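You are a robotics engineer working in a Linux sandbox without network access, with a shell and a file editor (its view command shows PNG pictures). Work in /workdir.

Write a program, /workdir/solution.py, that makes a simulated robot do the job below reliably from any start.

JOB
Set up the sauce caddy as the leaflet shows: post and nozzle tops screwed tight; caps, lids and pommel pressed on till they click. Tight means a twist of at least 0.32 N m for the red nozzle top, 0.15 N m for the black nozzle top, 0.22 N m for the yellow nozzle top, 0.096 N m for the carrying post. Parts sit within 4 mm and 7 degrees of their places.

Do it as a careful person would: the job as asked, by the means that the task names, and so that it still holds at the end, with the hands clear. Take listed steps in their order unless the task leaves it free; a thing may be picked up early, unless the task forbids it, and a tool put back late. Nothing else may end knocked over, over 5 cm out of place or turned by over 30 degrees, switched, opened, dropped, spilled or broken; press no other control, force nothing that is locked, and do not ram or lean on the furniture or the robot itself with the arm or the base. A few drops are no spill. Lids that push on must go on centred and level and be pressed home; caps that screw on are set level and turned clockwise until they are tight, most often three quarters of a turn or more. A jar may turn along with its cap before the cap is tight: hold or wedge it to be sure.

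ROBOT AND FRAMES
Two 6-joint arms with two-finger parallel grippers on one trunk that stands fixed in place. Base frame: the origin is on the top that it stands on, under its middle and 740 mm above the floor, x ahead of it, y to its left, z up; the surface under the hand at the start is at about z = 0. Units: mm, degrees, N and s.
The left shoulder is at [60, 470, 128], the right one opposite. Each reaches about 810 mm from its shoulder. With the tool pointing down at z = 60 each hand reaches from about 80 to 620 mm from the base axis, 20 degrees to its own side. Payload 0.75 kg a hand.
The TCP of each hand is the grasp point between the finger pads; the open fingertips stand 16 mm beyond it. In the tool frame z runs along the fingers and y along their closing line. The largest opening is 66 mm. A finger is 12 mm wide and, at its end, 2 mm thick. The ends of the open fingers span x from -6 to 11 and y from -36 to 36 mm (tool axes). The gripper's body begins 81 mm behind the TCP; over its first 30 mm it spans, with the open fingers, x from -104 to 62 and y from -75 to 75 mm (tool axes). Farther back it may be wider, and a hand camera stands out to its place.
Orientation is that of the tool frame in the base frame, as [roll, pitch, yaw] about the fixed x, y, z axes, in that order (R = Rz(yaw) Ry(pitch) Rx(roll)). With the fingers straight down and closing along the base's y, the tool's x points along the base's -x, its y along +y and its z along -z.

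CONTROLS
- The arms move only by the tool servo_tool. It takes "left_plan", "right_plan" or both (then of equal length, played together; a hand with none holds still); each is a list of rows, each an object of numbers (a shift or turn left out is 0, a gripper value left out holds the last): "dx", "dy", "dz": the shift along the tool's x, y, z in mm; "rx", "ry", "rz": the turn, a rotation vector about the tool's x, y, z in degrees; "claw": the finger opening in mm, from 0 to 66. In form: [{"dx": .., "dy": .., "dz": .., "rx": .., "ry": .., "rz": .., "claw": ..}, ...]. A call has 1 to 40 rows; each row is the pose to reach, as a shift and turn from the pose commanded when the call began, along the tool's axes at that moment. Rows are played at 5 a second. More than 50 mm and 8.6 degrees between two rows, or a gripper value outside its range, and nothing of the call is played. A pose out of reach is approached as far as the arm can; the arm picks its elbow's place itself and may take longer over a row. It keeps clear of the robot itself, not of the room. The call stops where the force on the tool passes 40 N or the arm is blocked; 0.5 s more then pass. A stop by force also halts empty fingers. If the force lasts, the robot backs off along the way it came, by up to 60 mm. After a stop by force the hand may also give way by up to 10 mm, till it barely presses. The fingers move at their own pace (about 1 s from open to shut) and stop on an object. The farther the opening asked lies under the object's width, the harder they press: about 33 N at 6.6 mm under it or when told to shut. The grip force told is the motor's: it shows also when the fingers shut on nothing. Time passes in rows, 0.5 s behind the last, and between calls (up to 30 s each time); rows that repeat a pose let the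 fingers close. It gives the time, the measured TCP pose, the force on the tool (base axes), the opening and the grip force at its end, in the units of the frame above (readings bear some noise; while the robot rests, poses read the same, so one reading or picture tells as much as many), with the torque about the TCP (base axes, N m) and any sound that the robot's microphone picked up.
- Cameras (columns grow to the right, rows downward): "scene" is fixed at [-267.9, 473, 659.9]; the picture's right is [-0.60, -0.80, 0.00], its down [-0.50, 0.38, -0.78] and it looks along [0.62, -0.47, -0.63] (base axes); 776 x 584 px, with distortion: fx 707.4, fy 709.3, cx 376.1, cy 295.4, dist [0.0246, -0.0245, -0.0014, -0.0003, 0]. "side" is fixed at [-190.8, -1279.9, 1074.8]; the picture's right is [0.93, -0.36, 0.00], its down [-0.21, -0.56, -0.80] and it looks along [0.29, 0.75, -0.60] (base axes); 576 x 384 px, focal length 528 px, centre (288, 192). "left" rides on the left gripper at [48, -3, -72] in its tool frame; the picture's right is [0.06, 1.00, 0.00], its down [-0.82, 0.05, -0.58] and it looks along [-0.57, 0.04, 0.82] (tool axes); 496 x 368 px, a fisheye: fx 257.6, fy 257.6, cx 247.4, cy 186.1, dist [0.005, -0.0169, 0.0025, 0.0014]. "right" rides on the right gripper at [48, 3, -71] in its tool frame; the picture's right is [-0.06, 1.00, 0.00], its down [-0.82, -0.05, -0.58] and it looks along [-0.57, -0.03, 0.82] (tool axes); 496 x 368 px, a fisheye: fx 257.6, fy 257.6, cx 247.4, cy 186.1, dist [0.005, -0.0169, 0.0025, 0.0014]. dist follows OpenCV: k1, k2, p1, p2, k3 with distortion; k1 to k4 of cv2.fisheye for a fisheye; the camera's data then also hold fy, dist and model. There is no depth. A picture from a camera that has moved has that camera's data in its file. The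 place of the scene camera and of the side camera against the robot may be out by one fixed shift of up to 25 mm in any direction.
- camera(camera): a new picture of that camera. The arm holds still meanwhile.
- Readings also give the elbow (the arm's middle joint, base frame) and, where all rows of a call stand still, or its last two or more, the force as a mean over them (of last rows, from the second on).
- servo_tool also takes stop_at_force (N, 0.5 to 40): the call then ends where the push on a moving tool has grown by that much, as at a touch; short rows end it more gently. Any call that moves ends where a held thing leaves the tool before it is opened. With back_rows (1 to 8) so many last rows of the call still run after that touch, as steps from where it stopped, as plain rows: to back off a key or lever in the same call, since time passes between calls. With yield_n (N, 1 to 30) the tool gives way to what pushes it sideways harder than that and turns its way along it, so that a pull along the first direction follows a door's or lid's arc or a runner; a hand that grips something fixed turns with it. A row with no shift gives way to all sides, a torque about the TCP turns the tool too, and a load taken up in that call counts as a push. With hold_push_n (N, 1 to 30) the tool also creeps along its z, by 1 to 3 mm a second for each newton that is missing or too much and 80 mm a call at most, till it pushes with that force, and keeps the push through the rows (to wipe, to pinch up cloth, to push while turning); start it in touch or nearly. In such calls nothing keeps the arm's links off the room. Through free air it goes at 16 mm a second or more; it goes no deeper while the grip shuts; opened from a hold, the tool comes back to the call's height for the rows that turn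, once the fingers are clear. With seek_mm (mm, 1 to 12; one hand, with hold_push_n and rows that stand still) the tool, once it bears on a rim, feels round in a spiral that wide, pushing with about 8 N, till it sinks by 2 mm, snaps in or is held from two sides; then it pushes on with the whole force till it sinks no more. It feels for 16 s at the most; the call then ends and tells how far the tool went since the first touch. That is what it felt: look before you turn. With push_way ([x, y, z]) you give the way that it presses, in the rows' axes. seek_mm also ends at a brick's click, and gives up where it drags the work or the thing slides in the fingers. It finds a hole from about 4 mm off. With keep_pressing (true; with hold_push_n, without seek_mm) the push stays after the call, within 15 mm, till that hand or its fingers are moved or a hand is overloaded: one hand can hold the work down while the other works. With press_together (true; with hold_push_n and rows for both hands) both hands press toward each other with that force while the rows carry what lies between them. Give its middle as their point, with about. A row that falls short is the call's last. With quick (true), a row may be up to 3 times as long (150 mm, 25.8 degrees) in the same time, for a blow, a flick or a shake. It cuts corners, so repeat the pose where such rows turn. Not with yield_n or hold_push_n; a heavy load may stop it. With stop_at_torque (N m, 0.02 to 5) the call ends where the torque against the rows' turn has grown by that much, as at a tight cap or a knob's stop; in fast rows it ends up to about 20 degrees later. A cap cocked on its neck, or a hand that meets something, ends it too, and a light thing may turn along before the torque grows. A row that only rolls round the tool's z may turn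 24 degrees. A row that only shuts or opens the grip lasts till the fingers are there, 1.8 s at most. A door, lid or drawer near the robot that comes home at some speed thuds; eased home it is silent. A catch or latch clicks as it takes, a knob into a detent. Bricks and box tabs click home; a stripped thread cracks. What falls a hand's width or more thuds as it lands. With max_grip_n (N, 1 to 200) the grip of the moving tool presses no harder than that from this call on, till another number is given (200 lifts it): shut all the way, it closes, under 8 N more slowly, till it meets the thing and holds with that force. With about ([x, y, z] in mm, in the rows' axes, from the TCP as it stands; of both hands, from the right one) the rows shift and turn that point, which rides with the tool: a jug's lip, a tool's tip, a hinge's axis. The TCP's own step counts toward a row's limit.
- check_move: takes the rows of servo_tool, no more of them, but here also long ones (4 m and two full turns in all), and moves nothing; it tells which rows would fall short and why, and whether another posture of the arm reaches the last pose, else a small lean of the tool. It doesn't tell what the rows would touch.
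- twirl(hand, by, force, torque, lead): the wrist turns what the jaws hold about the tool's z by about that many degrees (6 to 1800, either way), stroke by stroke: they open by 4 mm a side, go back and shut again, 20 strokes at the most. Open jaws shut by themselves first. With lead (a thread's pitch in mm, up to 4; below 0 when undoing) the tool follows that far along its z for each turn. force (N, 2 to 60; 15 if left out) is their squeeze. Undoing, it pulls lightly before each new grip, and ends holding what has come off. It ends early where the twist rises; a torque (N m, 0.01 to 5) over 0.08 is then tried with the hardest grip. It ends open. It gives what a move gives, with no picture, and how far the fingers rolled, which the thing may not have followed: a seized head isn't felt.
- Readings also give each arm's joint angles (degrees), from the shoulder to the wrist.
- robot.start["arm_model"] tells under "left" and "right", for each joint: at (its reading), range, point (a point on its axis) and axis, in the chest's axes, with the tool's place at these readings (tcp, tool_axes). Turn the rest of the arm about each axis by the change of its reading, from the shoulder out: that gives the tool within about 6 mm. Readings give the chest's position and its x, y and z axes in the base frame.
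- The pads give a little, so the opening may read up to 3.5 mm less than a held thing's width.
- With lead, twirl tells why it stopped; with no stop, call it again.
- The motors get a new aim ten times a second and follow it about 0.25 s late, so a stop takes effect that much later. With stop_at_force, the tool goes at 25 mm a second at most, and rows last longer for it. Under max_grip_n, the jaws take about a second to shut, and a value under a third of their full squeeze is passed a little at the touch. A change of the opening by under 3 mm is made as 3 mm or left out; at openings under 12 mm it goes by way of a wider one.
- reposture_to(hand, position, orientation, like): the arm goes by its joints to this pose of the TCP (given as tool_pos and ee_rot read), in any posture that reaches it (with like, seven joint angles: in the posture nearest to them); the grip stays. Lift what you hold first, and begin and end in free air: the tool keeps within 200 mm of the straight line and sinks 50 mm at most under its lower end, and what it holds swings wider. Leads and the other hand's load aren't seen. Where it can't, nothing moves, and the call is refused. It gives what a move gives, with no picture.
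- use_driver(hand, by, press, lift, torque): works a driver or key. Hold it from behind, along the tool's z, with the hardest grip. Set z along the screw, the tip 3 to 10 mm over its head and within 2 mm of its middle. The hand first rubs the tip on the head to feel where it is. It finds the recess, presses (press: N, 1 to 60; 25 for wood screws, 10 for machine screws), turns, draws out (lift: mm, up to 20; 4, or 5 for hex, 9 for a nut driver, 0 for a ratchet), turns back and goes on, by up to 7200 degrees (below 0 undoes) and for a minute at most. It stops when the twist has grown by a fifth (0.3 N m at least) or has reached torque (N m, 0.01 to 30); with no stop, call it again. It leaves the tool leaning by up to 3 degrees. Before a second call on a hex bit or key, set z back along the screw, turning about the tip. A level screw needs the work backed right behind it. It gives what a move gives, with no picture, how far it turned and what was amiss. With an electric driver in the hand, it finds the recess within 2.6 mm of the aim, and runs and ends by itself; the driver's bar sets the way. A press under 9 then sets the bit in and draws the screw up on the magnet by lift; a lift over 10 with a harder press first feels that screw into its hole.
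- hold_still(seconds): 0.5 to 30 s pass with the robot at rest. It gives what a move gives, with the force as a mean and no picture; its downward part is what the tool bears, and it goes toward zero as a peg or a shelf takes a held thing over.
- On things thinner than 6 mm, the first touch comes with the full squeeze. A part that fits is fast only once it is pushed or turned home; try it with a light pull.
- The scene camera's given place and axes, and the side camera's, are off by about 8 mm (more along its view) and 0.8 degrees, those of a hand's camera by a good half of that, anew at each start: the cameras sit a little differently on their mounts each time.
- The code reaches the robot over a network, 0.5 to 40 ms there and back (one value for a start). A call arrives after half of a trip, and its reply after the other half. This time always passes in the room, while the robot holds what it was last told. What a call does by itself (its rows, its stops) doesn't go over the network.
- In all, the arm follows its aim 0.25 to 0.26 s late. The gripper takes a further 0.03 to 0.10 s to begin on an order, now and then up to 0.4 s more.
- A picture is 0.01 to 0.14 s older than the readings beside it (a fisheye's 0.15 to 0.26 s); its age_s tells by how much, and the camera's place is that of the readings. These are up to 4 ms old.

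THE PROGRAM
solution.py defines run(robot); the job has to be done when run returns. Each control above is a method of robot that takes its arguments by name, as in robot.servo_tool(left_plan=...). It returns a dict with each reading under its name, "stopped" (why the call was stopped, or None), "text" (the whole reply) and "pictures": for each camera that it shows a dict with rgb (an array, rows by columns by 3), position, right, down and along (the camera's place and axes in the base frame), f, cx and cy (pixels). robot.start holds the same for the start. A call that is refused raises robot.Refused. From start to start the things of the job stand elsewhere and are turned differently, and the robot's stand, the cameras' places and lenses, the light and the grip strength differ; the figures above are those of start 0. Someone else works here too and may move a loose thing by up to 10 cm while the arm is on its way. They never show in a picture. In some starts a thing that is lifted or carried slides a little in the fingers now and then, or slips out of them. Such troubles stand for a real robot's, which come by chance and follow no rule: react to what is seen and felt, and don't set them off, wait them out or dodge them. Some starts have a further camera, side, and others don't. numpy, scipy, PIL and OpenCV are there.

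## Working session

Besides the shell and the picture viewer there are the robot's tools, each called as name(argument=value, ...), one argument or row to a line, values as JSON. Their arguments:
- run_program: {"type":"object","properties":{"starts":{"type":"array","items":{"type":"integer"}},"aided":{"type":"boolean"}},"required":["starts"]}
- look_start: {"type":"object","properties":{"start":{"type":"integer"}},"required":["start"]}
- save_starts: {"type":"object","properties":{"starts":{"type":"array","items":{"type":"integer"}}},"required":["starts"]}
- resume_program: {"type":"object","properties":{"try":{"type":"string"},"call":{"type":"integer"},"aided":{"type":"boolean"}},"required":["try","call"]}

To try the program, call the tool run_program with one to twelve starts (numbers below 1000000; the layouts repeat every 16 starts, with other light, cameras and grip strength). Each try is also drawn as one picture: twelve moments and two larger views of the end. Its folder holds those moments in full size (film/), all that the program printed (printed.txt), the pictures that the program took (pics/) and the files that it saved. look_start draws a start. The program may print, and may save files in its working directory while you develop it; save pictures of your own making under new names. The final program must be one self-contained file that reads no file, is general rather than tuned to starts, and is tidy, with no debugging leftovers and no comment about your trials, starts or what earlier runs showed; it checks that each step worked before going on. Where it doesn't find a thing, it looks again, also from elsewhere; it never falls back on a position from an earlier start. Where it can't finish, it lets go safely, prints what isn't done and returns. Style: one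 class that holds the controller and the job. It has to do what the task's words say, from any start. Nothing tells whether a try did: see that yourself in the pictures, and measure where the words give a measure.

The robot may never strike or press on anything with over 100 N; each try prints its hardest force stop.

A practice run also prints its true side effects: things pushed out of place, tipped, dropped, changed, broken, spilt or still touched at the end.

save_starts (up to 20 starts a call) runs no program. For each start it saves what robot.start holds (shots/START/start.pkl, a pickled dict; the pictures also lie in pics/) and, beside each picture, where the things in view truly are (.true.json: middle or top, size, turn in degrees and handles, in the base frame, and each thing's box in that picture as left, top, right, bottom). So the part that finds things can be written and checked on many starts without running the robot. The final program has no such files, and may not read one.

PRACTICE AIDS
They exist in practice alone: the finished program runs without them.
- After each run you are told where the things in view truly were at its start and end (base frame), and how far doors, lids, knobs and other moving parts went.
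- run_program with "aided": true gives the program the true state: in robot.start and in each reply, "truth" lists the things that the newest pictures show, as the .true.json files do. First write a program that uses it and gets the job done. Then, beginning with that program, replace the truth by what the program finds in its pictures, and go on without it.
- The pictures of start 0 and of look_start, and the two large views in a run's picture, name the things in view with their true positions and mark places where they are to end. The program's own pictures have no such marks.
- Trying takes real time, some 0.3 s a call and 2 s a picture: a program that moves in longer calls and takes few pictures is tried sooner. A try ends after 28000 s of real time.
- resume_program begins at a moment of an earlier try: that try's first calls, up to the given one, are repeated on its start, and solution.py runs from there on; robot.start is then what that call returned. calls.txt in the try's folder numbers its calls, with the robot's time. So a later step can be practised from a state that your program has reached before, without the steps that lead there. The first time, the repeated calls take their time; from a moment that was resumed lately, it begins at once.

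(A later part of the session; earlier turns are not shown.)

View /workdir/tmp/a.png

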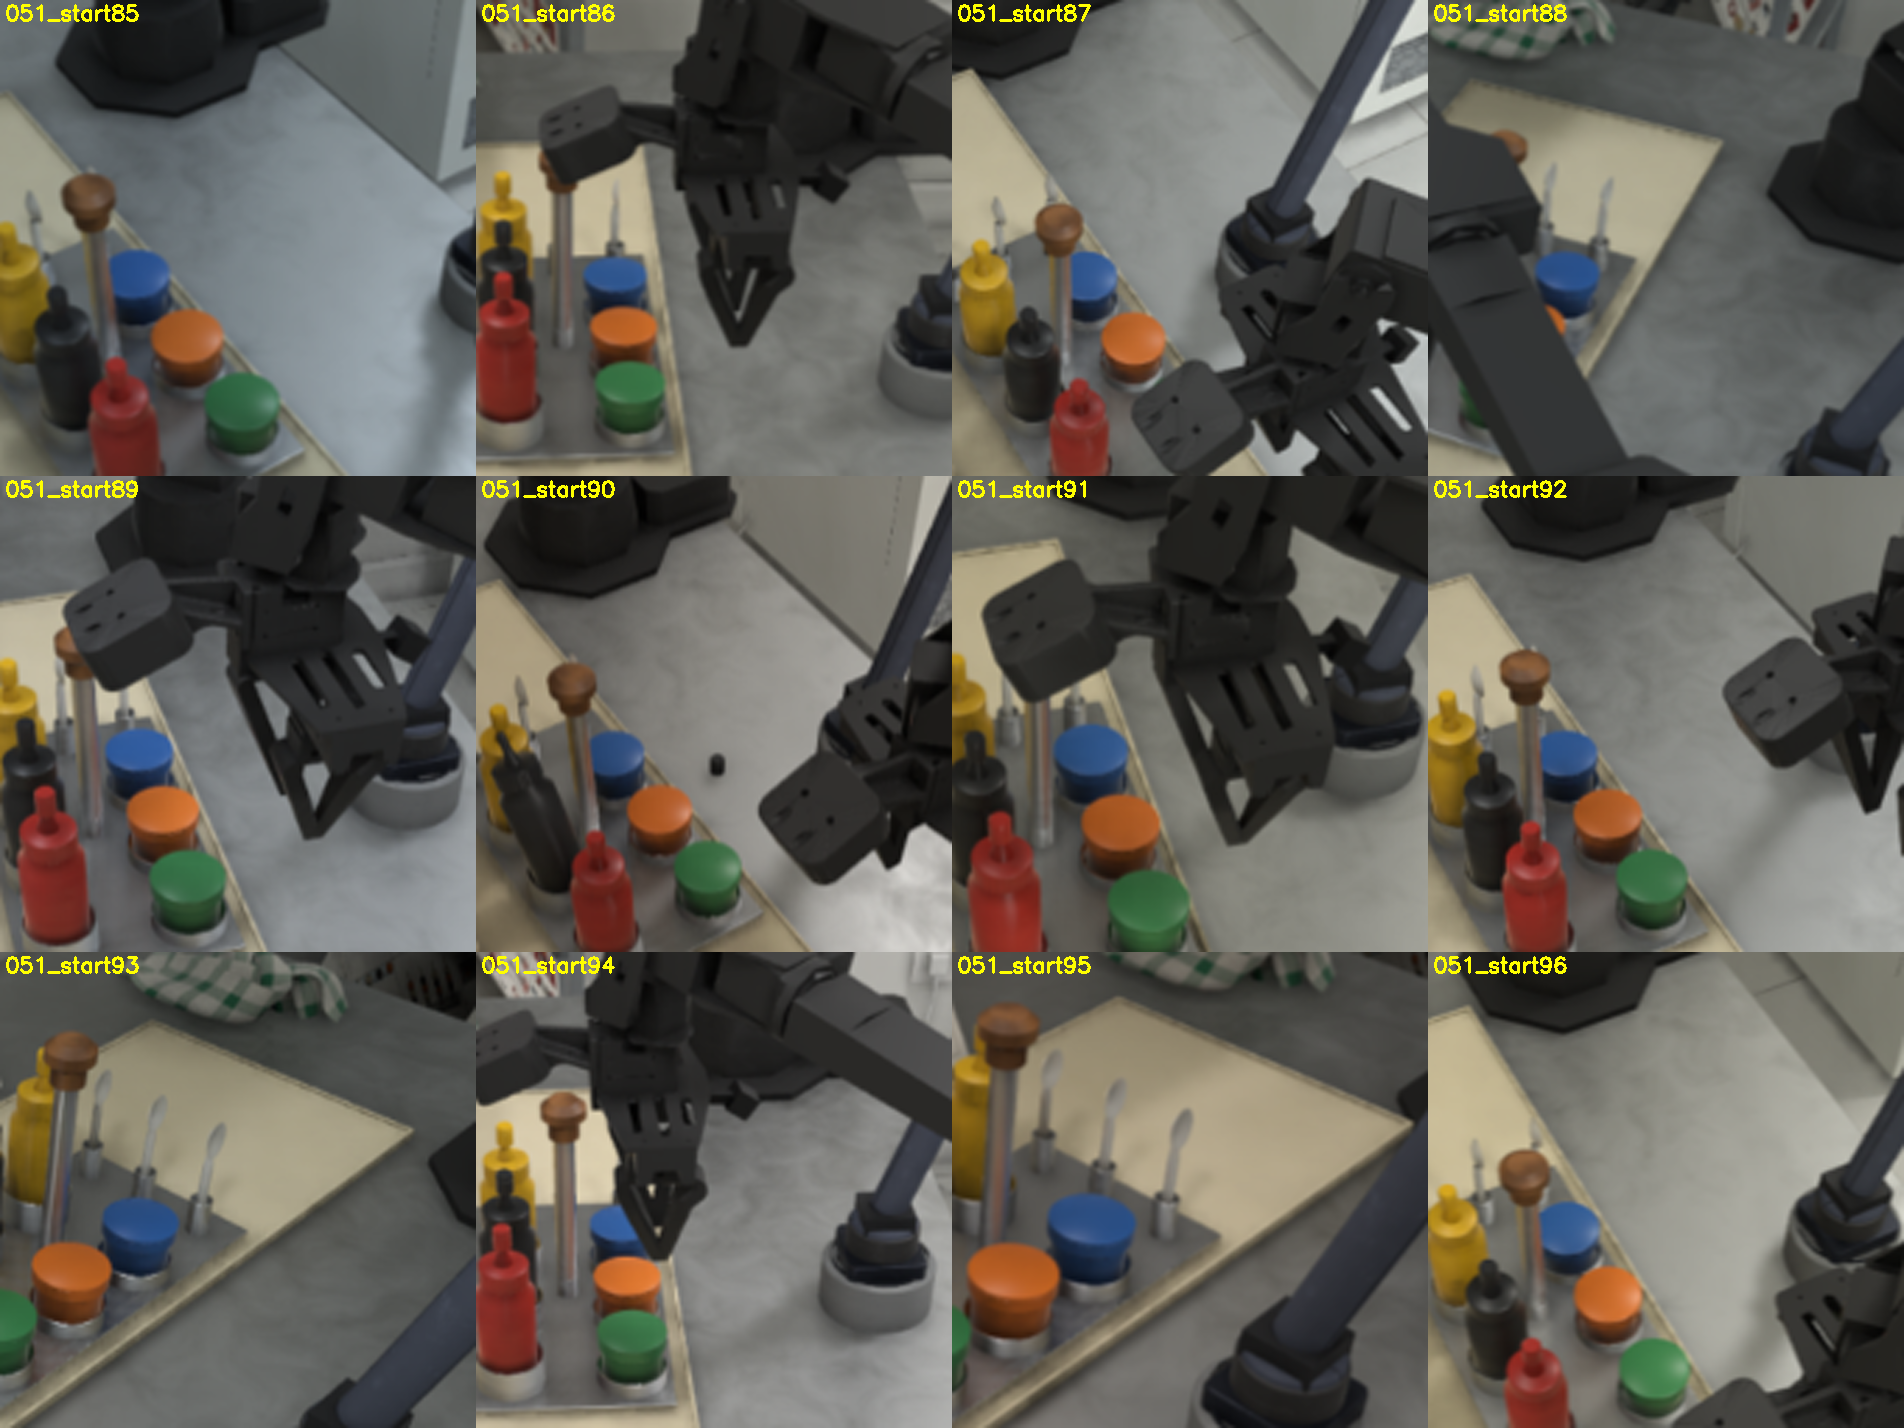

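```bash
cd /workdir; cat src/f_steps.py
```

```text
from e_job import *

TIGHT = {'post': 0.096, 'red nozzle': 0.32, 'black nozzle': 0.15, 'yellow nozzle': 0.22}
# How high over the foot of its carrier each kind of part sits, once it is home.
SEAT = {'nozzle': 102, 'cap': 30, 'lid': 35, 'pommel': 158}
# For each kind of part: the heights over its place by which it is let down, the height at which it
# is surely past the rim of that place, and how far off the middle it may be.
ENTRY = {'post': ((16, 8, 3), 8, 2.5), 'bottle': ((33, 18), 23, 2.0), 'nozzle': ((17, 5.5), 8.5, 1.2),
         'cap': ((19, 6), 9, 1.2), 'pot': ((19, 6), 9, 1.5), 'lid': ((14, 3), 6, 1.0),
         'spoon': ((40, 34.5, 29, 24.5, 20), 23, 1.5), 'pommel': ((18, 5), 8, 1.2)}
SPOON_LEANS = [(lean, lean) for lean in range(24, 73, 6)]


def canted(ring, way, angle):
    """The pose of a bottle that is tipped in its ring, over the edge of its foot."""
    foot = ring - min(2.5, angle / 2.5) * way + RADIUS['bottle'] * np.sin(np.radians(angle)) * EZ
    return pose(foot, about(np.cross(EZ, way), angle))


class Job(Handle):
    # ------------------------------------------------------------ setting parts on their places

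    def place_of(self, part):
        if part.carrier is None:
            return carry(self.plate, np.array([part.place]))[0]
        return self.parts[part.carrier].frame[:3, 3] + SEAT[part.kind] * EZ

    def base_of(self, part):
        """The place on the plate over which a part belongs."""
        return self.place_of(part) if part.carrier is None else self.base_of(self.parts[part.carrier])

    def sight(self, part, view):
        """Corrects where, seen from above, a part and those under it stand on the caddy."""
        base, offsets = self.base_of(part), level_grid(4, 1)
        spots = base + (part.frame[2, 3] - base[2]) * EZ + offsets[np.hypot(*offsets[:, :2].T) < 4.2]
        rough = best_trial(part, pose(spots, part.frame[:3, :3]), [view], [self.usable(view, part)])[1]
        score, frame = self.best_fit(part, view, [part.frame, rough], [1, 1, 0.1, 0.01, 0.01, 0.01])
        if score > 0.5 and level_distance(frame[:3, 3], base) < 5.5:
            shift = pose((frame - part.frame)[:3, 3] * [1, 1, 0])
            for other in self.standing_about():
                if other is part or other.placed and level_distance(middle(other), frame[:3, 3]) < 15:
                    other.frame = shift @ other.frame
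        return score

    def lookout(self, hand, part, over):
        """A pose near over from which fingers and held part leave the carrier in plain view."""
        arm, carrier = self.arms[hand], self.parts[part.carrier]
        shifts = (level_grid(75, 25) + np.array([0, 20, 45, 75, 110])[:, None, None] * EZ).reshape(-1, 3)
        tools = pose(shifts) @ over
        view = SimpleNamespace(**{**vars(arm.view), 'camera': arm.mount})
        free = 1 - silhouette(view, finger_bodies(self.gap(hand)) + bodies(part, part.in_hand), 6)
        free[:25] = free[-25:] = free[:, :60] = free[:, -60:] = 0
        points = carry(inverse(tools) @ carrier.frame, skin(carrier.kind, 20, 3))
        hidden = 1 - sample(free, project(view, points)).mean(1)
        costs = 25 * hidden + np.linalg.norm(shifts, axis=1) / 25
        return tools[(costs + self.rate(hand, tools, self.gap(hand), self.load(hand))).argmin()]

    def size_up(self, hand, part, over):
        """Measures the held part, and its carrier, and brings the tool to the pose over."""
        carrier = None if part.carrier == 'post' else self.parts.get(part.carrier)
        self.travel(hand, over if carrier is None else self.lookout(hand, part, over))
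        view = self.look(hand)
        self.check_hold(hand, view)
        if carrier is not None:
            if self.sight(carrier, view) < 0.3:
                raise Trouble(f'the {carrier.name} is not in its place')
            self.travel(hand, over, rest=0)

    def insert(self, part, go_home):
        """Takes a part and lowers it past the rim of its place; go_home does the rest of the way.

        Where it lands on the rim, or does not get home, it is tried next where the opening then
        most likely is. Gives the hand, which still holds the part.
        """
        (hover, *stages), entered, play = ENTRY[part.kind]
        hand, goal = self.fetch(part, self.place_of(part), SPOON_LEANS if part.kind == 'spoon' else LEANS)
        offsets = level_grid(4 * play, play / 3)
        chances = (1 + np.sum(offsets ** 2, axis=1) / (1.3 * play) ** 2) ** -2.5

        def fits(spots):
            return np.exp(-(level_distance(spots[..., None, :], offsets) / play) ** 4)

        def tool_at(offset):
            return pose(self.place_of(part) + offset, goal[:3, :3]) @ inverse(part.in_hand)

        self.clicked = False
        height = 62 if part.kind == 'post' else hover + 9  # lower down the post's foot mirrors the plate
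        for _ in range(12):
            self.size_up(hand, part, tool_at(height * EZ))
            offset = offsets[(fits(offsets) @ chances).argmax()]
            tool, foot = tool_at(offset), part.in_hand[:3, 3]
            self.settle(hand, raised(tool, hover), foot, within=(0.6, 0.6, 2.5), tries=6)
            spot = offset + self.miss(hand, tool, foot)
            miss, self.plate_touched = self.lower(hand, tool, stages), True
            print('   entered', offset, spot, miss)
            if (miss[2] < entered or self.clicked) and go_home(hand, pose(miss * [1, 1, 0]) @ tool):
                return hand
            chances *= 1 - 0.8 * fits(spot)
            self.slide(hand, raised(tool, hover + 7), rest=1)
        raise Trouble(f'the {part.name} does not go in')

    def in_place(self, part, view, enough):
        """Whether the part shows on its place; one that has clicked on is where its carrier is."""
        return (self.sight(part, view) > enough
                or part.clicked and self.sight(self.parts[part.carrier], view) > enough)

    def come_off(self, hand, part, rise):
        """Draws the open fingers up off a part on the caddy, and checks that it stays there.

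        They first dip a little, which frees a fingertip that has caught in the part's wall.
        """
        tool = self.tool(hand)
        for dip in (6, 10):
            self.slide(hand, raised(tool, -dip), 4, free=False, rest=1)
            self.slide(hand, raised(tool, rise), rest=1)
            if self.in_place(part, self.look(hand), 0.38):
                return
        raise Trouble(f'the {part.name} does not sit in its place')

    def sink(self, hand, tool):
        """Lowers the held part till it bears on its place; tells whether it got there."""
        part = self.arms[hand].held
        heights = {'spoon': [10, 4, -1.5], 'nozzle': [3], 'post': [-1]}.get(part.kind, [-1.5])
        miss = self.lower(hand, tool, heights, 3 if part.name in TIGHT else 6)
        print('   down', miss)
        if part.kind == 'post':
            seen = self.check_hold(hand, self.look(hand))
            print('   foot', (self.tool(hand) @ part.in_hand)[:3, 3] - self.place_of(part))
            if not seen or level_distance((self.tool(hand) @ part.in_hand)[:3, 3], self.place_of(part)) > 6:
                return False
        return miss[2] < ENTRY[part.kind][1] * (1 if part.name in TIGHT else 0.7)

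    def stand_in(self, part):
        """Stands a bottle or pot in its ring, or a spoon in its socket."""
        hand = self.insert(part, self.sink)
        axes = (self.tool(hand) @ part.in_hand)[:3, :3]
        self.release(hand, pose(self.place_of(part), swing(axes[:, 2], EZ) @ axes))
        self.refit(part, self.look(hand), 5)
        part.placed = True

    def set_on_thread(self, part):
        hand = self.insert(part, self.sink)
        self.let_go(hand, pose(self.place_of(part) + 5 * EZ * (part.kind == 'nozzle')))
        part.placed = True

    def press(self, hand, tool):
        """Pushes harder and harder toward this pose of the tool; tells whether something clicked."""
        self.slide(hand, raised(tool, 1), 3, free=False)
        for force in (6, 11, 16, 21, 26, 31, 36):
            height = self.miss(hand, tool)[2]
            print('   press', force, self.miss(hand, tool), self.now[hand + '_force'], self.clicked)
            if self.clicked or height < -8:
                break
            self.bear(hand, raised(tool, height), -force * EZ, rest=2)
        return self.clicked

    def press_on(self, part):
        """Sets a cap, lid or pommel on its carrier and presses it with the fingers round it.

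        The pommel may slide through the fingers first; then it is left on its pin.
        """
        hand = self.insert(part, lambda hand, tool: self.press(hand, tool) or part.kind == 'pommel')
        self.let_go(hand, pose(self.place_of(part)))
        part.placed, part.clicked = True, self.clicked
        self.come_off(hand, part, 22)
        if not part.clicked:
            raise Trouble(f'the {part.name} did not click')

    def press_from_above(self, part):
        """Presses a part that sits on its carrier home with the shut fingertips."""
        top = part.frame[:3, 3] + HEIGHT[part.kind] * EZ
        tools = pose(top, facing(*(a.ravel() for a in np.meshgrid(YAWS, (0, 12, -12, 24))))) @ pose(-16.5 * EZ)
        ignore = [other for other in self.standing_about() if level_distance(middle(other), top) < 15]
        costs = {hand: self.rate(hand, tools, 0, ignore=ignore) + self.rate(hand, raised(tools, 25), OPEN)
                 + 30 * np.hypot(*tools[:, :2, 2].T) for hand in SIDE}
        hand = min(SIDE, key=lambda h: costs[h].min())
        tool = tools[costs[hand].argmin()]
        self.travel(hand, raised(tool, 25), claw=OPEN)
        self.claw(hand, 0, max_grip_n=200)
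        self.settle(hand, raised(tool, 9), 16 * EZ, within=(0.8, 0.8, 2))
        self.clicked = False
        part.clicked |= self.press(hand, tool)
        self.slide(hand, raised(tool, 30), claw=OPEN)
        if not part.clicked:
            raise Trouble(f'the {part.name} did not click')

    # ------------------------------------------------------------ screwing

    def around(self, hand, part, height, yaw):
        """Upright tool poses whose pads are at this height of an upright part."""
        return self.within_reach(hand, pose(part.frame[:3, 3] + height * EZ, facing(yaw)) @ pose(-PAD))

    def reach_round(self, part, height):
        """Brings the open hand that has most room for turning to a part; gives that hand."""
        tools = {hand: self.around(hand, part, height, YAWS) for hand in SIDE}
        costs = {hand: np.minimum(self.rate(hand, tools[hand], GRIP_WIDTH[part.kind] + 12, ignore=[part]), 99)
                 + 200 * np.hypot(*tools[hand][:, :2, 2].T) for hand in SIDE}
        hand = min(SIDE, key=lambda h: costs[h].mean() + 2 * self.arms[h].parked)
        tool = tools[hand][(costs[hand] + 2 * self.effort(hand, tools[hand])).argmin()]
        if np.linalg.norm(self.miss(hand, tool)) > 15:
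            self.travel(hand, self.within_reach(hand, raised(tool, 20)), claw=opening_for(part.kind))
        return hand

    def regrip(self, hand, part, height, rolled, squeeze):
        """Opens the fingers a little, rolls them to this angle, and grips the part again.

        Over a bottle they roll higher up, where their thick ends are clear of the post.
        """
        def centred(rise=0):
            return self.around(hand, part, height + rise, heading(-self.tool(hand)[:3, 0]))

        opening = GRIP_WIDTH[part.kind] + 12
        if self.gap(hand) < opening - 6:
            self.bear(hand, centred(), 0 * EZ, claw=opening, rest=2)
        self.slide(hand, centred(20 * (part.kind == 'nozzle')), claw=opening)
        self.roll(hand, rolled - self.rolled(hand), 24)
        self.settle(hand, centred(), within=(0.8, 0.8, 1.8), tries=5)
        if abs(self.claw(hand, 0, max_grip_n=squeeze) - GRIP_WIDTH[part.kind] + 1.5) > 3:
            raise Trouble(f'the {part.name} is not between the fingers')

    def stroke(self, hand, part, height, squeeze, push, torque):
        """Turns a part clockwise as far as the wrist goes; tells whether it ran freely."""
        self.regrip(hand, part, height, -145, squeeze)
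        if push:
            self.bear(hand, self.tool(hand), -push * EZ)
        return self.roll(hand, 145 - self.rolled(hand), 12, stop_at_torque=torque)

    def tighten(self, hand, part, steps):
        """Turns the gripped part on in small steps; tells whether it got tight."""
        twists, wanted = [0.0], 1.25 * TIGHT[part.name] + 0.07
        for _ in range(steps):
            self.roll(hand, 4, 4, rest=3)
            twists.append(self.twist(hand))
            if np.mean(twists[-2:]) > wanted and len(twists) > 2:
                self.roll(hand, 4, 4, rest=3)
                print('   twists', np.round(100 * np.array(twists + [self.twist(hand)])))
                return True
        print('   twists', np.round(100 * np.array(twists)))
        return False

    def screw_post(self, post):
        hand = self.reach_round(post, 115)
        for _ in range(9):
            if not self.stroke(hand, post, 115, 15, 0, 0.1):
                self.regrip(hand, post, 115, min(self.rolled(hand), 40), 200)
                if self.tighten(hand, post, 20):
                    self.claw(hand, opening_for('post'))
                    return
        raise Trouble('the post does not get tight')

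    def wedging(self, hand, nozzle, bottle, ring):
        """The way to cant a bottle, and the grip on its top, that leave most room for turning."""
        inward = unit((shoulder(hand) - self.origin(hand) - ring) * [1, 1, 0])
        grips = pose((SEAT['nozzle'] + 8) * EZ, facing(YAWS)) @ pose(-PAD)
        load, choices = (nozzle, pose(PAD + 8 * EZ, DOWN)), []
        opened = np.minimum(self.rate(hand, pose(ring - 6 * EZ) @ grips, opening_for('nozzle'), load, [bottle]), 25)
        for way in about(EZ, YAWS)[..., 0]:
            costs = np.max([self.rate(hand, canted(ring, way, angle) @ grips, 40, load, [bottle])
                            for angle in (3, 10, 18)] + [opened], axis=0)
            costs = np.max([np.roll(costs, k) for k in range(5)], axis=0) + 0.01 * costs
            choices.append((costs.min() - 3 * way @ inward, way, grips[costs.argmin()]))
        cost, way, grip = min(choices, key=first)
        if np.isinf(cost):
            raise Trouble(f'there is no room to wedge the {bottle.name}')
        return way, grip

    def tighten_wedged(self, hand, nozzle, bottle):
        """Cants the bottle till it jams in its ring, tightens its top, and sets it upright again."""
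        ring = self.place_of(bottle)
        way, grip = self.wedging(hand, nozzle, bottle, ring)
        self.regrip(hand, nozzle, 8, -SIDE[hand] * self.joints_for(hand, pose(ring) @ grip)[5], 200)
        self.slide(hand, canted(ring, way, 11) @ grip, 5, free=False)
        for angle in (12.5, 14.5):
            self.bear(hand, canted(ring, way, angle) @ grip, 4 * way - 4 * EZ, rest=1)
            print('   cant', angle, self.miss(hand, canted(ring, way, angle) @ grip), way)
            tight = self.tighten(hand, nozzle, 7)
            tool = about(np.cross(EZ, way), -angle) @ self.tool(hand)[:3, :3]
            grip = inverse(pose(ring)) @ self.around(hand, nozzle, 8, heading(-tool[:, 0]))
            if tight:
                break
        self.slide(hand, raised(pose(ring) @ grip, 2), 5, free=False)
        self.slide(hand, raised(pose(ring) @ grip, -1), 3, free=False)
        return tight

    def screw_nozzle(self, nozzle):
        """Runs a top down under a push that keeps its bottle still, then tightens it."""
        bottle = self.parts[nozzle.carrier]
        bottle.frame = pose(self.place_of(bottle))
        nozzle.frame = pose(self.place_of(nozzle) + 5 * EZ)
        hand = self.reach_round(nozzle, 8)
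        for count in range(7):
            free = self.stroke(hand, nozzle, 8, 200, 12, 0.15)
            nozzle.frame = pose(self.place_of(nozzle) + max(0, 3 - 2 * count) * EZ)
            if count >= 2 or not free:
                tight = self.tighten_wedged(hand, nozzle, bottle)
                self.bear(hand, self.tool(hand), 0 * EZ, claw=opening_for('nozzle'), rest=3)
                nozzle.frame = pose(self.place_of(nozzle))
                self.come_off(hand, nozzle, 18)
                if tight:
                    return
        raise Trouble(f'the {nozzle.name} does not get tight')

    # ------------------------------------------------------------ the job

    def mount(self, part):
        if part.kind in ('post', 'nozzle'):
            if not part.placed:
                self.set_on_thread(part)
            (self.screw_post if part.kind == 'post' else self.screw_nozzle)(part)
        elif not part.placed:
            (self.stand_in if part.carrier is None else self.press_on)(part)
        elif part.carrier is not None and not part.clicked:
            self.press_from_above(part)
        part.done = True

    def put_back(self, hand):
        """Sets the held post or spoon in its holder again."""
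        part = self.arms[hand].held
        tool = part.frame @ inverse(part.in_hand)
        self.slide(hand, raised(self.tool(hand), 35))
        self.travel(hand, raised(tool, 45))
        for _ in range(5):
            self.settle(hand, raised(tool, 33), part.in_hand[:3, 3], within=(0.7, 0.7, 3))
            if self.lower(hand, tool, range(25, -1, -5))[2] < 9:
                break
        self.release(hand, part.stand)

    def put_aside(self, hand):
        """Sets the held part down on a free spot, lying or standing as it is."""
        part = self.arms[hand].held
        frame = self.tool(hand) @ part.in_hand
        axis = np.sign(frame[2, 2]) * EZ if abs(frame[2, 2]) > 0.5 else unit(frame[:3, 2] * [1, 1, 0])
        axes = about(EZ, YAWS) @ swing(frame[:3, 2], axis) @ frame[:3, :3]
        lowest = (np.vstack(BODIES[part.kind]) @ axes[0, 2]).min()
        tools = np.vstack([pose(spot - lowest * EZ - HEIGHT[part.kind] / 2 * axes[:, :, 2] * [1, 1, 0], axes)
                           for spot in self.free_spots(part, 120 * SIDE[hand], 8)]) @ inverse(part.in_hand)
        costs = self.rate(hand, tools, opening_for(part.kind)) + self.effort(hand, tools)
        self.slide(hand, raised(self.tool(hand), 25))
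        self.set_down(hand, tools[(costs + self.whim * self.dice.random(len(costs))).argmin()])

    def free_hands(self):
        """Leaves both hands empty, open and clear of what they worked on."""
        for hand, arm in self.arms.items():
            if arm.held is not None:
                (self.put_aside if arm.held.stand is None else self.put_back)(hand)
            elif not arm.parked:
                if arm.adrift:
                    self.bear(hand, self.tool(hand), 0 * EZ)
                if self.clearance(hand, self.joints(hand)[None], self.gap(hand))[0] < 4:
                    self.bear(hand, self.tool(hand), 0 * EZ, claw=min(OPEN, self.gap(hand) + 18), rest=3)
                    backs = self.tool(hand) @ pose(np.array([-30 * EZ, -15 * EZ, 30 * EX, 0 * EZ]))
                    self.slide(hand, backs[self.rate(hand, backs, self.gap(hand)).argmin()])

    def recover(self, part):
        """Frees the hands and finds out where the part has got to."""
        self.free_hands()
        if part.frame is not None and part.carrier in (None, *self.done()):
            place = self.place_of(part)
            if level_distance(part.frame[:3, 3], place) < 25:
                last, part.frame, part.placed = part.frame, pose(place + 2 * EZ), True
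                if self.in_place(part, self.look_from(self.viewpoint(middle(part), 170, slant=25)), 0.5):
                    part.frame = raised(part.frame, -2)
                    return
                part.frame, part.placed, part.clicked = last, False, False
        self.find(part)

    def persist(self, step, part, attempts):
        """Does a step on a part; where that goes wrong, again and in other ways."""
        for attempt in range(attempts):
            self.whim = 3.0 * attempt
            try:
                if attempt or part.frame is None or any(arm.held for arm in self.arms.values()):
                    self.recover(part)
                return step(part)
            except (Trouble, ValueError) as trouble:
                print(f'{part.name}: {trouble}')
        with contextlib.suppress(Trouble, ValueError):
            self.free_hands()

    def done(self):
        return [part.name for part in self.parts.values() if part.done]

    def work(self):
        """Does the job, and takes up once more at the end what did not work at first."""
        self.survey()
        *rest, pommel = self.parts.values()
        for part in 2 * rest + [pommel]:
            if part.done or part.carrier not in (None, *self.done()):
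                continue
            if part.kind in ('post', 'bottle'):
                for low in self.parts.values():
                    if low.kind in ('nozzle', 'cap') and not low.placed:
                        self.persist(self.prepare, low, 3)
            self.persist(self.mount, part, 6)

    def finish(self):
        """Takes the hands away; gives the names of the parts that are not on."""
        for attempt in range(3):
            self.whim = 3.0 * attempt
            with contextlib.suppress(Trouble, ValueError):
                self.free_hands()
                for hand, arm in self.arms.items():
                    if not arm.parked:
                        self.park(hand)
                break
        return [part.name for part in self.parts.values() if not part.done]


def run(robot):
    job = Job(robot)
    try:
        job.work()
    except (Trouble, ValueError) as trouble:
        print(f'Cannot go on: {trouble}.')
    missing = job.finish()
    print(f'Not done: {", ".join(missing)}.' if missing else 'The caddy is set up.')
```

```bash
cd /workdir; cat src/e_job.py | head -260
```

```text
from d_move import *

GRIP_HEIGHT = {'post': 108, 'bottle': 76, 'nozzle': 8, 'cap': 10.5, 'pot': 34, 'lid': 7.5,
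               'spoon': 54, 'pommel': 22.5}
LYING_GRIP = {'post': 85, 'bottle': 60, 'nozzle': 8, 'cap': 11, 'pot': 24, 'lid': 6, 'spoon': 50,
              'pommel': 22.5}
YAWS = np.arange(0, 360, 15.0)
SPOON_YAWS = np.arange(72, 109, 2.0)  # the fingers close across the flat of the bowl
LEANS = [(lean, lean) for lean in (0, 12, -12, 24, -24, 36, -36, 48, -48)]
TIPPING = [(43, -37), (-37, 43)]
# Where each camera looks to find the loose things: x, y and the way it faces.
SURVEY = {'left': [(60, 400, 70), (130, 230, 0), (40, 130, -80), (-30, 320, -170), (-170, 260, -170)],
          'right': [(80, -280, 0), (40, -110, 80), (-30, -300, 170), (-190, -260, 170)]}
IN_HOLDER = [0.7, 0.7, 0.3, 0.3, 0.3, 0.1]  # how far a part may shift and turn there
NO_WAY = SimpleNamespace(cost=np.inf)


def cost(way):
    return way.cost


def opening_for(kind):
    return min(OPEN, GRIP_WIDTH[kind] + 22.0)


def approach_to(part):
    """From where, in the tool's frame, the open fingers close in on a part."""
    if part.kind == 'post' and part.frame[2, 2] > 0.7:
        return pose(34 * EX)
    return pose(-(50 if part.kind == 'bottle' else 38) * EZ)


def heading(vector):
    return np.degrees(np.arctan2(vector[1], vector[0]))


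class Handle(Move):
    # ------------------------------------------------------------ looking round

    def rate(self, hand, tools, gap, load=None, ignore=()):
        """A cost for each tool pose: high near limits and things, infinite where it won't do."""
        q = self.joints_for(hand, tools)
        room = joint_room(q)
        costs = np.full(len(q), np.inf)
        if (room > 0).any():
            space = self.clearance(hand, q[room > 0], gap, load, ignore)
            costs[room > 0] = np.where(space > 2, 40 * np.maximum(0, 1 - space / 12) ** 2, np.inf)
        stretched = (np.maximum(0, 55 - q[:, 2]) / 10) ** 2
        return costs + 12 * np.maximum(0, 1 - room / 12) + stretched

    def effort(self, hand, tools):
        moves = abs(self.joints_for(hand, tools) - self.joints(hand)).max(-1)
        return moves / 40 + self.arms[hand].parked

    def hidden(self, target, eyes):
        """For each eye, whether some other part stands between it and the target."""
        rays, hidden = np.linspace(target, eyes, 24), np.zeros(len(eyes), bool)
        for part in self.standing_about():
            ends = carry(part.frame, HEIGHT[part.kind] * np.array([0 * EZ, EZ]))
            if rod_distance(target, *ends) > RADIUS[part.kind] + 3:
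                hidden |= rod_distance(rays, *ends).min(0) < RADIUS[part.kind] + 3
        return hidden

    def viewpoint(self, target, distance, hands=tuple(SIDE), yaw=None, slant=8, extra=0.0):
        """A hand and a pose from which its camera looks at the target, so far from the vertical."""
        yaws, leans = (a.ravel() for a in np.meshgrid(YAWS, (0, -12, 12, 24, 36)))
        axes, off = facing(yaws, leans), np.clip(slant - leans, 12, 45)
        best = NO_WAY
        for hand in hands:
            seen_at = self.arms[hand].mount[:3, 3] + distance * about(EY, -off)[..., 2]
            tools = pose(target - (axes @ seen_at[..., None])[..., 0], axes)
            costs = self.rate(hand, tools, OPEN, self.load(hand))
            costs += abs(leans + off - slant) / 6 + abs(leans) / 30 + self.effort(hand, tools) / 3
            costs += slant / 3 * self.hidden(target, (tools @ self.arms[hand].mount)[:, :3, 3])
            costs += extra + self.whim * self.dice.random(len(costs))
            if yaw is not None:
                costs += abs((yaws - yaw + 180) % 360 - 180) / 8
            best = min(best, SimpleNamespace(cost=costs.min(), hand=hand, tool=tools[costs.argmin()]),
                       key=cost)
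        return best

    def look_from(self, way):
        if np.isinf(way.cost):
            raise Trouble('there is no place to look from')
        self.travel(way.hand, way.tool, claw=OPEN)
        return self.look(way.hand)

    def overview(self, hand):
        """Pictures of all the table on a hand's side."""
        stray = 10 * self.whim * self.dice.uniform(-1, 1, (len(SURVEY[hand]), 3)) * [1, 1, 0]
        return [self.look_from(self.viewpoint([x, y, 0] + shift, 385 - 6 * self.whim, [hand], yaw))
                for (x, y, yaw), shift in zip(SURVEY[hand], stray)]

    def table_spots(self, hand):
        spots = np.mgrid[-380:290:4.0, -560:620:4.0, 0:1].reshape(3, -1).T
        return spots[(spots[:, 1] * SIDE[hand] > -60)
                     & (spots[:, 0] + self.origin(hand)[0] > -110)]

    def survey(self):
        """Calibrates both arms on the tray and finds the loose parts."""
        views = {}
        for hand in SIDE:
            self.anchor(hand)
            self.slide(hand, pose([min(0, 225 - self.reading(hand)[0, 3]), 0, 0]) @ self.tool(hand), 35)
        for hand, side in SIDE.items():
            start = np.array([230, 200 * side, 330]) - self.origin(hand)
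            self.travel(hand, pose(start, DOWN), claw=OPEN)
            views[hand] = [self.look(hand)] + self.overview(hand)
            self.park(hand)
            for view in views[hand]:
                self.place_view(view)
        for part in self.parts.values():
            if part.frame is None:
                hand = 'left' if part.colour in SAUCES else 'right'
                score, frame = self.search(part, views[hand], self.table_spots(hand))
                part.frame = frame if score > 0.4 else None

    def find(self, part):
        """Looks for a part round where it was last seen, and then all over the table."""
        if part.stand is not None:
            view = self.look_from(self.viewpoint(middle(part, part.stand), 200, slant=50))
            if self.best_fit(part, view, [part.stand], IN_HOLDER)[0] > 0.25:
                part.frame = part.stand
                return
        if part.frame is not None:
            part.last_seen = middle(part) * [1, 1, 0]
        part.frame, part.sure, part.seen_close = None, False, False
        if part.last_seen is not None:
            centre, views, yaw = part.last_seen, [], None
            for distance, enough in ((330, 0.7), (270, 0.5)):
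                views.append(self.look_from(self.viewpoint(centre, distance, yaw=yaw, slant=20)))
                score, frame = self.search(part, views, centre + level_grid(170, 4.0), True)
                if score > enough:
                    part.frame = frame
                    return
                yaw = heading(views[0].tool[:3, 0])
        for hand in sorted(SIDE, key=lambda h: (h == 'left') != (part.colour in SAUCES)):
            score, frame = self.search(part, self.overview(hand), self.table_spots(hand), True)
            if score > 0.45:
                part.frame = frame
                return
        raise Trouble(f'the {part.name} is nowhere to be seen')

    def best_fit(self, part, view, frames, spread, axes=np.eye(3), pivot=None, doubt=lambda frame: 0):
        """Fits the part's outline from each of these poses; gives the best score and its pose."""
        usable, found = self.usable(view, part), []
        if part.colour == 'black':
            view = shaded(view, bodies(part, frames[0]), usable)
        for k, frame in enumerate(frames):
            frame, score = fit_part(part, frame, [view], [usable], spread, axes, (8, 6, 4, 3, 3), pivot)
            if part.colour != 'grey':
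                score = (score + agreement(part, frame, [view], [usable])) / 2
            found.append((score - 0.03 * (k > 0) - doubt(frame), frame))
        return max(found, key=first)

    def refit(self, part, view, radius=12.0):
        """Corrects where a loose part is from a near view; tells whether it points as it did.

        In the nearest views, those with a small radius, the hand's shadow may half hide it.
        """
        axis = part.frame[:3, 2]
        if part.colour == 'grey':
            score, frame = self.best_fit(part, view, [part.frame], IN_HOLDER)
        else:
            axes = [axis] if abs(axis[2]) > 0.7 else about(EZ, np.arange(-30, 31, 15)) @ axis
            if part.kind == 'cap' and radius > 8:
                axes = [EZ, *about(EZ, YAWS[:12])[..., 0]]
            score, frame = self.search_near(part, [view], [self.usable(view, part)], part.frame,
                                            axes, radius)
            if score < 0.45:
                if not part.seen_close:
                    part.missed_at.append(middle(part))
                elif radius < 8 and score > 0.2:
                    return True
                raise Trouble(f'the {part.name} is not where it was')
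            part.seen_close = True
        if part.kind == 'cap':
            outward, squareness, light = near_end(frame, view, self.usable(view, part))
            clear = score > 0.55 and squareness > 0.55 and not 0.68 < light < 0.82
            part.sure = clear or part.sure and abs(axis @ frame[:3, 2]) > 0.75
            if frame[:3, 2] @ (outward * (light - 0.75) if clear else axis) < 0:
                frame = frame @ pose(HEIGHT['cap'] * EZ, DOWN)
        part.frame = pose(frame[:3, 3], swing(axis, frame[:3, 2]) @ part.frame[:3, :3])
        part.score = score
        return axis @ frame[:3, 2] > 0.9

    def inspect(self, cap):
        """Looks at the ends of a tip cap, to learn which of them is open."""
        for tried in range(3):
            axis = cap.frame[:3, 2]
            if cap.sure:
                return
            if abs(axis[2]) > 0.7:
                yaws, slant = [None if tried == 0 else 120 * tried], 22
            else:
                yaws, slant = [heading(axis), heading(-axis)], 52
            ways = [min((self.viewpoint(middle(cap), distance, yaw=yaw, slant=slant, extra=distance / 12)
                         for distance in (135, 170, 215)), key=cost) for yaw in yaws]
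            ways = sorted((way for way in ways if way.cost < 45), key=cost)
            if ways:
                self.refit(cap, self.look_from(ways[tried % len(ways)]), 15)

    def fit_held_post(self, post, view):
        """A score and a pose for the held post; that it has slid or swung far needs good proof."""
        pads, grip = view.tool @ pose(PAD), pose(-PAD) @ post.in_hand
        held_at = inverse(grip)[:3, 3]

        def fitted(*frames):
            return self.best_fit(post, view, frames, [0.6, 0.3, 0.6, 0.3, 0.5, 0.1], pads[:3, :3], held_at)

        fits = [fitted(*(pads @ pose(down * EZ, about(EY, tilt)) @ grip
                         for down in (0, 4, 8) for tilt in (0, -2, 2, -5, 5)))]
        tilts = (0, -3, 3) if fits[0][0] > 0.3 else range(-30, 31, 3)
        fits += [fitted(pads @ pose(rotation=about(EY, tilt)) @ grip @ pose((held_at[2] - height) * EZ))
                 for height in range(104, 145, 4) for tilt in tilts]
        scores, frames = (np.array(column) for column in zip(*fits))
        score, frame = fits[(scores + top_match(view, frames) - 0.22 * (np.arange(len(fits)) > 0)).argmax()]
        swings = np.arange(-6, 6.1, 0.2)
        frames = pads @ pose(rotation=about(EY, swings)) @ inverse(pads) @ frame
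        return score, frames[(foot_contrast(view, frames) - abs(swings)).argmax()]

    def fit_held(self, part, view):
        """The same for a coloured part."""
        pads, grip = view.tool @ pose(PAD), pose(-PAD) @ part.in_hand

        def doubt(frame):
            """A cap is too small for its distance to show well, so a long slide needs good proof."""
            return 0.025 * (part.kind == 'cap') * np.linalg.norm(middle(part, frame) - middle(part, pads @ grip))

        def fitted(frames, turning):
            return self.best_fit(part, view, frames, [0.6, 0.3, 0.6, 0.6 * turning, turning, 0.1],
                                 pads[:3, :3], inverse(grip)[:3, 3], doubt)

        def rough(tilts):
            x, z, tilt = (a.ravel() for a in np.meshgrid(np.arange(-6, 6.1), np.arange(-4, 12), tilts))
            trials = pads @ pose(np.stack([x, 0 * x, z], -1), about(EY, tilt)) @ grip
            return best_trial(part, trials, [view], [self.usable(view, part)], 0.008 * abs(tilt))[1]

        guesses = [pads @ pose(shift) @ grip for shift in (0 * EZ, -4 * EX, 4 * EX, 4 * EZ - 2 * EX)]
        straight = fitted([*guesses, *raised(guesses[0], [-4, -8]), rough([0])], 0.04)
        tilted = fitted([rough([-12, -8, -4, 4, 8, 12])], 0.5)
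        return tilted if tilted[0] > max(straight[0] + 0.12, 0.6) else straight

    def check_hold(self, hand, view):
        """Measures how the held part lies in the fingers, and tells whether that worked.

        A spoon shows too faintly for it.
        """
        part = self.arms[hand].held
        if part.kind == 'spoon':
            return False
        fit, enough = (self.fit_held_post, 0.35) if part.kind == 'post' else (self.fit_held, 0.45)
        score, frame = fit(part, view)
        print('   hold', part.name, round(score, 2))
        if score > enough:
            part.in_hand = inverse(view.tool) @ frame
        return score > enough

    # ------------------------------------------------------------ taking and setting down
```

```bash
cd /workdir; cat src/e_job.py | tail -n +261
```

```text
    def plan(self, part, place, leans, judge=None):
        """The cheapest way to take a part and set it down on a place.

        leans are those of the tool, in pairs for taking and setting down. judge gives a cost
        to each way that the part's axis may then point.
        """
        best, axis = NO_WAY, part.frame[:3, 2]
        approach = approach_to(part)
        below = self.parts.get(part.carrier) if place[2] > PLATE_TOP else None
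        keeps_its_turn = part.kind == 'spoon' and axis[2] > 0.7
        turns = SPOON_YAWS if keeps_its_turn else YAWS
        families = [turns] if abs(axis[2]) > 0.7 else [[heading(axis) + k] for k in (0, 180)]
        styles = [(False, 0), (True, 0)]  # whether the grip is a snug one, and its tilt about the part
        if part.kind == 'cap' and len(families) > 1:
            styles += [(True, 14), (True, -14)]
            families += [[heading(axis) + k] for k in (90, 270) if leans is not TIPPING]
        height = GRIP_HEIGHT[part.kind] if axis[2] > 0.7 else LYING_GRIP[part.kind]
        floor = np.vstack(bodies(part))[:, 2].min()

        def room(hand, tools, width, gap, rise, ignore):
            costs = np.zeros(len(tools))
            for poses, opening in ((tools, gap), (tools @ approach, gap), (tools, width),
                                   (raised(tools, rise), width)):
                fine = np.isfinite(costs)
                costs[fine] = np.maximum(costs[fine], self.rate(hand, poses[fine], opening, ignore=ignore))
            return costs

        for (snug, tilt), (lean, lean_there), hand, yaws in itertools.product(styles, leans, SIDE, families):
            stray = self.dice.uniform(-6, 6) * (self.whim > 0 and snug)
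            takes = pose(part.frame[:3, 3] + height * axis, about(axis, tilt) @ facing(yaws, lean + stray))
            takes = takes @ pose(-PAD - 2 * snug * EZ)
            by_its_ends = abs(takes[0, :3, 1] @ axis) > 0.7
            width = (HEIGHT if by_its_ends else GRIP_WIDTH)[part.kind]
            gap = min(width + 9, OPEN) if snug else opening_for(part.kind)
            takes = raised(takes, max(0, floor + 1.5 - carry(takes[0], self.hand_points(gap))[:, 2].min()))
            grips, axes = inverse(part.frame) @ takes, facing(turns, lean_there + stray)
            turned = axes @ grips[0, :3, :3].T
            liked = np.full(len(turns), abs(lean - 3) / 5 + 8 * by_its_ends + 12 * snug + abs(tilt) / 3)
            liked += self.whim * self.dice.random() + (0 if judge is None else judge(turned[:, :, 2]))
            if liked.min() >= best.cost:
                continue
            lowest = (np.vstack(BODIES[part.kind]) @ turned[0, 2]).min()
            feet = place - lowest * EZ - HEIGHT[part.kind] / 2 * turned[:, :, 2] * [1, 1, 0]
            puts = pose(feet, turned) @ grips[0]
            take = room(hand, takes, width, gap, 28, [part]) + self.effort(hand, takes)
            if take.min() + liked.min() >= best.cost:
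                continue
            take += self.whim * self.dice.random(len(take))
            put = room(hand, puts, width, opening_for(part.kind), 40, [part, below])
            rolls = [self.joints_for(hand, tools)[:, 5] for tools in (takes, puts)]
            costs = (take[:, None] + put + liked
                     + abs(rolls[0][:, None] - rolls[1]) / 60)
            if keeps_its_turn:
                costs += abs(turns[:, None] - 90) / 3 + (turns - (turns[:, None] + 90) / 2) ** 2
            i, j = np.unravel_index(costs.argmin(), costs.shape)
            if costs[i, j] < best.cost:
                best = SimpleNamespace(cost=costs[i, j], hand=hand, grip=grips[i], gap=gap,
                                       goal=puts[j] @ inverse(grips[i]))
        return best

    def towers(self):
        """The places of the tall parts on the caddy."""
        return carry(self.plate, np.array([part.place for part in self.parts.values()
                                           if part.kind in ('post', 'bottle')]))

    def free_spots(self, part, middle_y, count=4):
        """Level places near that y of the base with room for the part and a hand."""
        origin = self.origin('left')
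        spots = np.mgrid[100:420:15.0, -330:331:15.0, 0:1].reshape(3, -1).T - origin * [1, 1, 0]
        size = max(RADIUS[part.kind], 0 if part.frame[2, 2] > 0.7 else HEIGHT[part.kind] / 2)
        floors = floor_at(spots[:, None] + (size + 14) * CIRCLE)
        spots[:, 2] = floors[:, 0]
        things = [(*fixture[:2], fixture[2] + fixture[3] / 2) for fixture in self.fixtures()]
        things += [(x - origin[0], y - origin[1], r + top / 2) for x, y, r, top in FEET]
        things += [(*middle(other)[:2], RADIUS[other.kind] + middle(other)[2])
                   for other in self.standing_about(part)]
        things = np.array(things + [(x, y, 100) for x, y, _ in self.towers()])
        room = (np.linalg.norm(spots[:, None, :2] - things[:, :2], axis=-1) - things[:, 2]).min(1) - size
        merit = np.minimum(room, 70) - 0.3 * np.hypot(*(spots + origin - [170, middle_y, 0])[:, :2].T)
        merit[(np.ptp(floors, axis=1) > 0) | (room < 12)] = -np.inf
        best = []
        while len(best) < count and merit.max() > -np.inf:
            best.append(spots[merit.argmax()])
            merit[np.linalg.norm(spots - best[-1], axis=1) < 50] = -np.inf
        return best

    def hand_over(self, part, place, leans):
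        """The cheapest way to set an upright part down where it can better be taken from."""
        best, frame = NO_WAY, part.frame
        for spot in self.free_spots(part, 0):
            way = self.plan(part, spot, LEANS)
            if way.cost < best.cost:
                part.frame = way.goal
                way.cost += self.plan(part, place, leans).cost
                part.frame = frame
                best = min(best, way, key=cost)
        return best

    def righting(self, part):
        """The next move that brings a part that lies, or stands on its head, nearer to upright."""
        side = np.sign(middle(part)[1] + self.origin('left')[1])
        spots = self.free_spots(part, 0, 3) + self.free_spots(part, 150 * side, 2)

        def upward(axes):
            return np.where(axes[:, 2] > 0.9, 0, np.inf)

        def easy_to_tip(spot):
            grips = [pose(spot + RADIUS[part.kind] * EZ, facing(YAWS + 180 * (lean > 0), lean)) @ pose(-PAD)
                     for lean, _ in TIPPING]
            costs = np.array([self.rate(hand, tools, opening_for(part.kind), ignore=[part])
                              + 4 * (k > 0) for hand in SIDE for k, tools in enumerate(grips)])
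            costs = np.max([np.roll(costs, k, 1) for k in (-1, 0, 1)], axis=0).min(0)
            return lambda axes: np.where(abs(axes[:, 2]) < 0.4,
                                         costs[np.round(heading(axes.T) / 15).astype(int)], np.inf)

        lies = abs(part.frame[2, 2]) < 0.7
        ways = [self.plan(part, spot, TIPPING, judge=upward) for spot in spots if lies]
        if min(ways + [NO_WAY], key=cost).cost > 16:
            for spot in spots:
                ways.append(self.plan(part, spot, LEANS if lies else TIPPING, judge=easy_to_tip(spot)))
                if np.isfinite(ways[-1].cost):
                    ways[-1].cost += 14
        return min(ways + [NO_WAY], key=cost)

    def grip(self, hand, part):
        """Shuts the fingers on a part, which draws it into their middle."""
        centre = pose(HEIGHT[part.kind] / 2 * EZ)
        gap = self.claw(hand, 0, max_grip_n=200)
        grip = pose(-PAD) @ inverse(self.tool(hand)) @ part.frame
        by_its_ends = abs(grip[1, 2]) > 0.7
        width = (HEIGHT if by_its_ends else GRIP_WIDTH)[part.kind]
        if self.now['stopped'] or not -4.5 < gap - width < 2.5:
            raise Trouble(f'the fingers missed the {part.name}')
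        square = unit(grip[:3, 2] * ([0, 1, 0] if by_its_ends else [1, 0, 1]))
        grip = pose(rotation=swing(grip[:3, 2], square)) @ grip @ centre
        grip[1, 3] = 0
        self.arms[hand].held, part.in_hand = part, pose(PAD) @ grip @ inverse(centre)

    def take(self, part, way):
        """Picks a part up; tells False, and leaves it, if it has turned or does not come along."""
        hand, grip, approach = way.hand, way.grip, approach_to(part)
        self.travel(hand, part.frame @ grip @ approach, claw=way.gap)
        if not self.refit(part, self.look(hand)):
            return False
        self.settle(hand, part.frame @ grip @ approach, within=(3, 3, 8), tries=2)
        self.slide(hand, raised(part.frame @ grip, 1.5))
        self.settle(hand, raised(part.frame @ grip, 1.5), within=(1.5, 1.5, 2.5), tries=2)
        if not self.refit(part, self.look(hand), 6):
            self.slide(hand, self.tool(hand) @ approach)
            return False
        self.settle(hand, part.frame @ grip, within=(0.9, 0.9, 1.5), tries=4)
        self.grip(hand, part)
        gripped = self.tool(hand)
        self.slide(hand, raised(gripped, 30), 8)
        if part.kind == 'post':
            self.check_hold(hand, self.look(hand))
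            if (self.tool(hand) @ part.in_hand)[2, 3] < part.frame[2, 3] + 19:
                self.lower(hand, gripped, range(25, -1, -5))
                self.release(hand, part.frame)
                return False
        return True

    def let_go(self, hand, frame):
        """Opens the fingers on the held part, which is then thought to be at frame."""
        arm, part = self.arms[hand], self.arms[hand].held
        self.bear(hand, self.tool(hand), 0 * EZ, claw=opening_for(part.kind), rest=3)
        arm.held, part.in_hand, part.frame = None, None, frame

    def release(self, hand, frame):
        """Lets go and draws back."""
        part = self.arms[hand].held
        self.let_go(hand, frame)
        self.slide(hand, self.tool(hand) @ approach_to(part), rest=1)

    def lower(self, hand, tool, heights, step=5):
        """Lowers the held part from height to height over a pose of the tool, till it is held up.

        Gives how far its foot then is from where that pose would have it.
        """
        for height in heights:
            self.slide(hand, raised(tool, height), step, free=False, rest=1)
            miss = self.miss(hand, tool, self.arms[hand].held.in_hand[:3, 3])
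            if miss[2] > height + 3:
                break
        return miss

    def set_down(self, hand, tool):
        """Sets the held part on the floor under a pose of the tool."""
        part = self.arms[hand].held
        self.travel(hand, raised(tool, 22))
        self.check_hold(hand, self.look(hand))
        corners = np.vstack(bodies(part, tool @ part.in_hand))
        lowest = min(corners[:, 2].min(), carry(tool, FINGER_POINTS)[:, 2].min() - 1)
        self.slide(hand, raised(tool, floor_at(corners.mean(0)) - lowest - 1), 8, free=False)
        frame = self.tool(hand) @ part.in_hand
        axis = np.sign(frame[2, 2]) * EZ if abs(frame[2, 2]) > 0.7 else unit(frame[:3, 2] * [1, 1, 0])
        self.release(hand, resting(part.kind, middle(part, frame), axis))
        self.refit(part, self.look(hand))

    def shift(self, part, way):
        if self.take(part, way):
            self.set_down(way.hand, way.goal @ way.grip)

    def fetch(self, part, place, leans):
        """Takes a part so that it can be set on its place; gives the hand and the part's goal."""
        for _ in range(9):
            if part.kind == 'cap':
                self.inspect(part)
            if part.frame[2, 2] > 0.7:
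                way = self.plan(part, place, leans)
                direct = way.cost < 12 or part.stand is not None
                detour = way if direct else self.hand_over(part, place, leans)
                if way.cost < detour.cost + 4:
                    if self.take(part, way):
                        return way.hand, way.goal
                    continue
            else:
                detour = self.righting(part)
            if np.isinf(detour.cost):
                break
            self.shift(part, detour)
        raise Trouble(f'there is no way to take the {part.name}')

    def prepare(self, part):
        """Stands a low part upright, away from where post and bottles will bar the way to it."""
        for _ in range(4):
            if part.kind == 'cap':
                self.inspect(part)
            cramped = level_distance(self.towers(), middle(part)).min() < 105
            if part.frame[2, 2] < 0.7:
                ways = [self.righting(part)]
            else:
                ways = [self.plan(part, spot, LEANS) for spot in self.free_spots(part, 60) if cramped]
            way = min(ways + [NO_WAY], key=cost)
            if way.cost > (90 if cramped else 35):
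                return
            self.shift(part, way)
```

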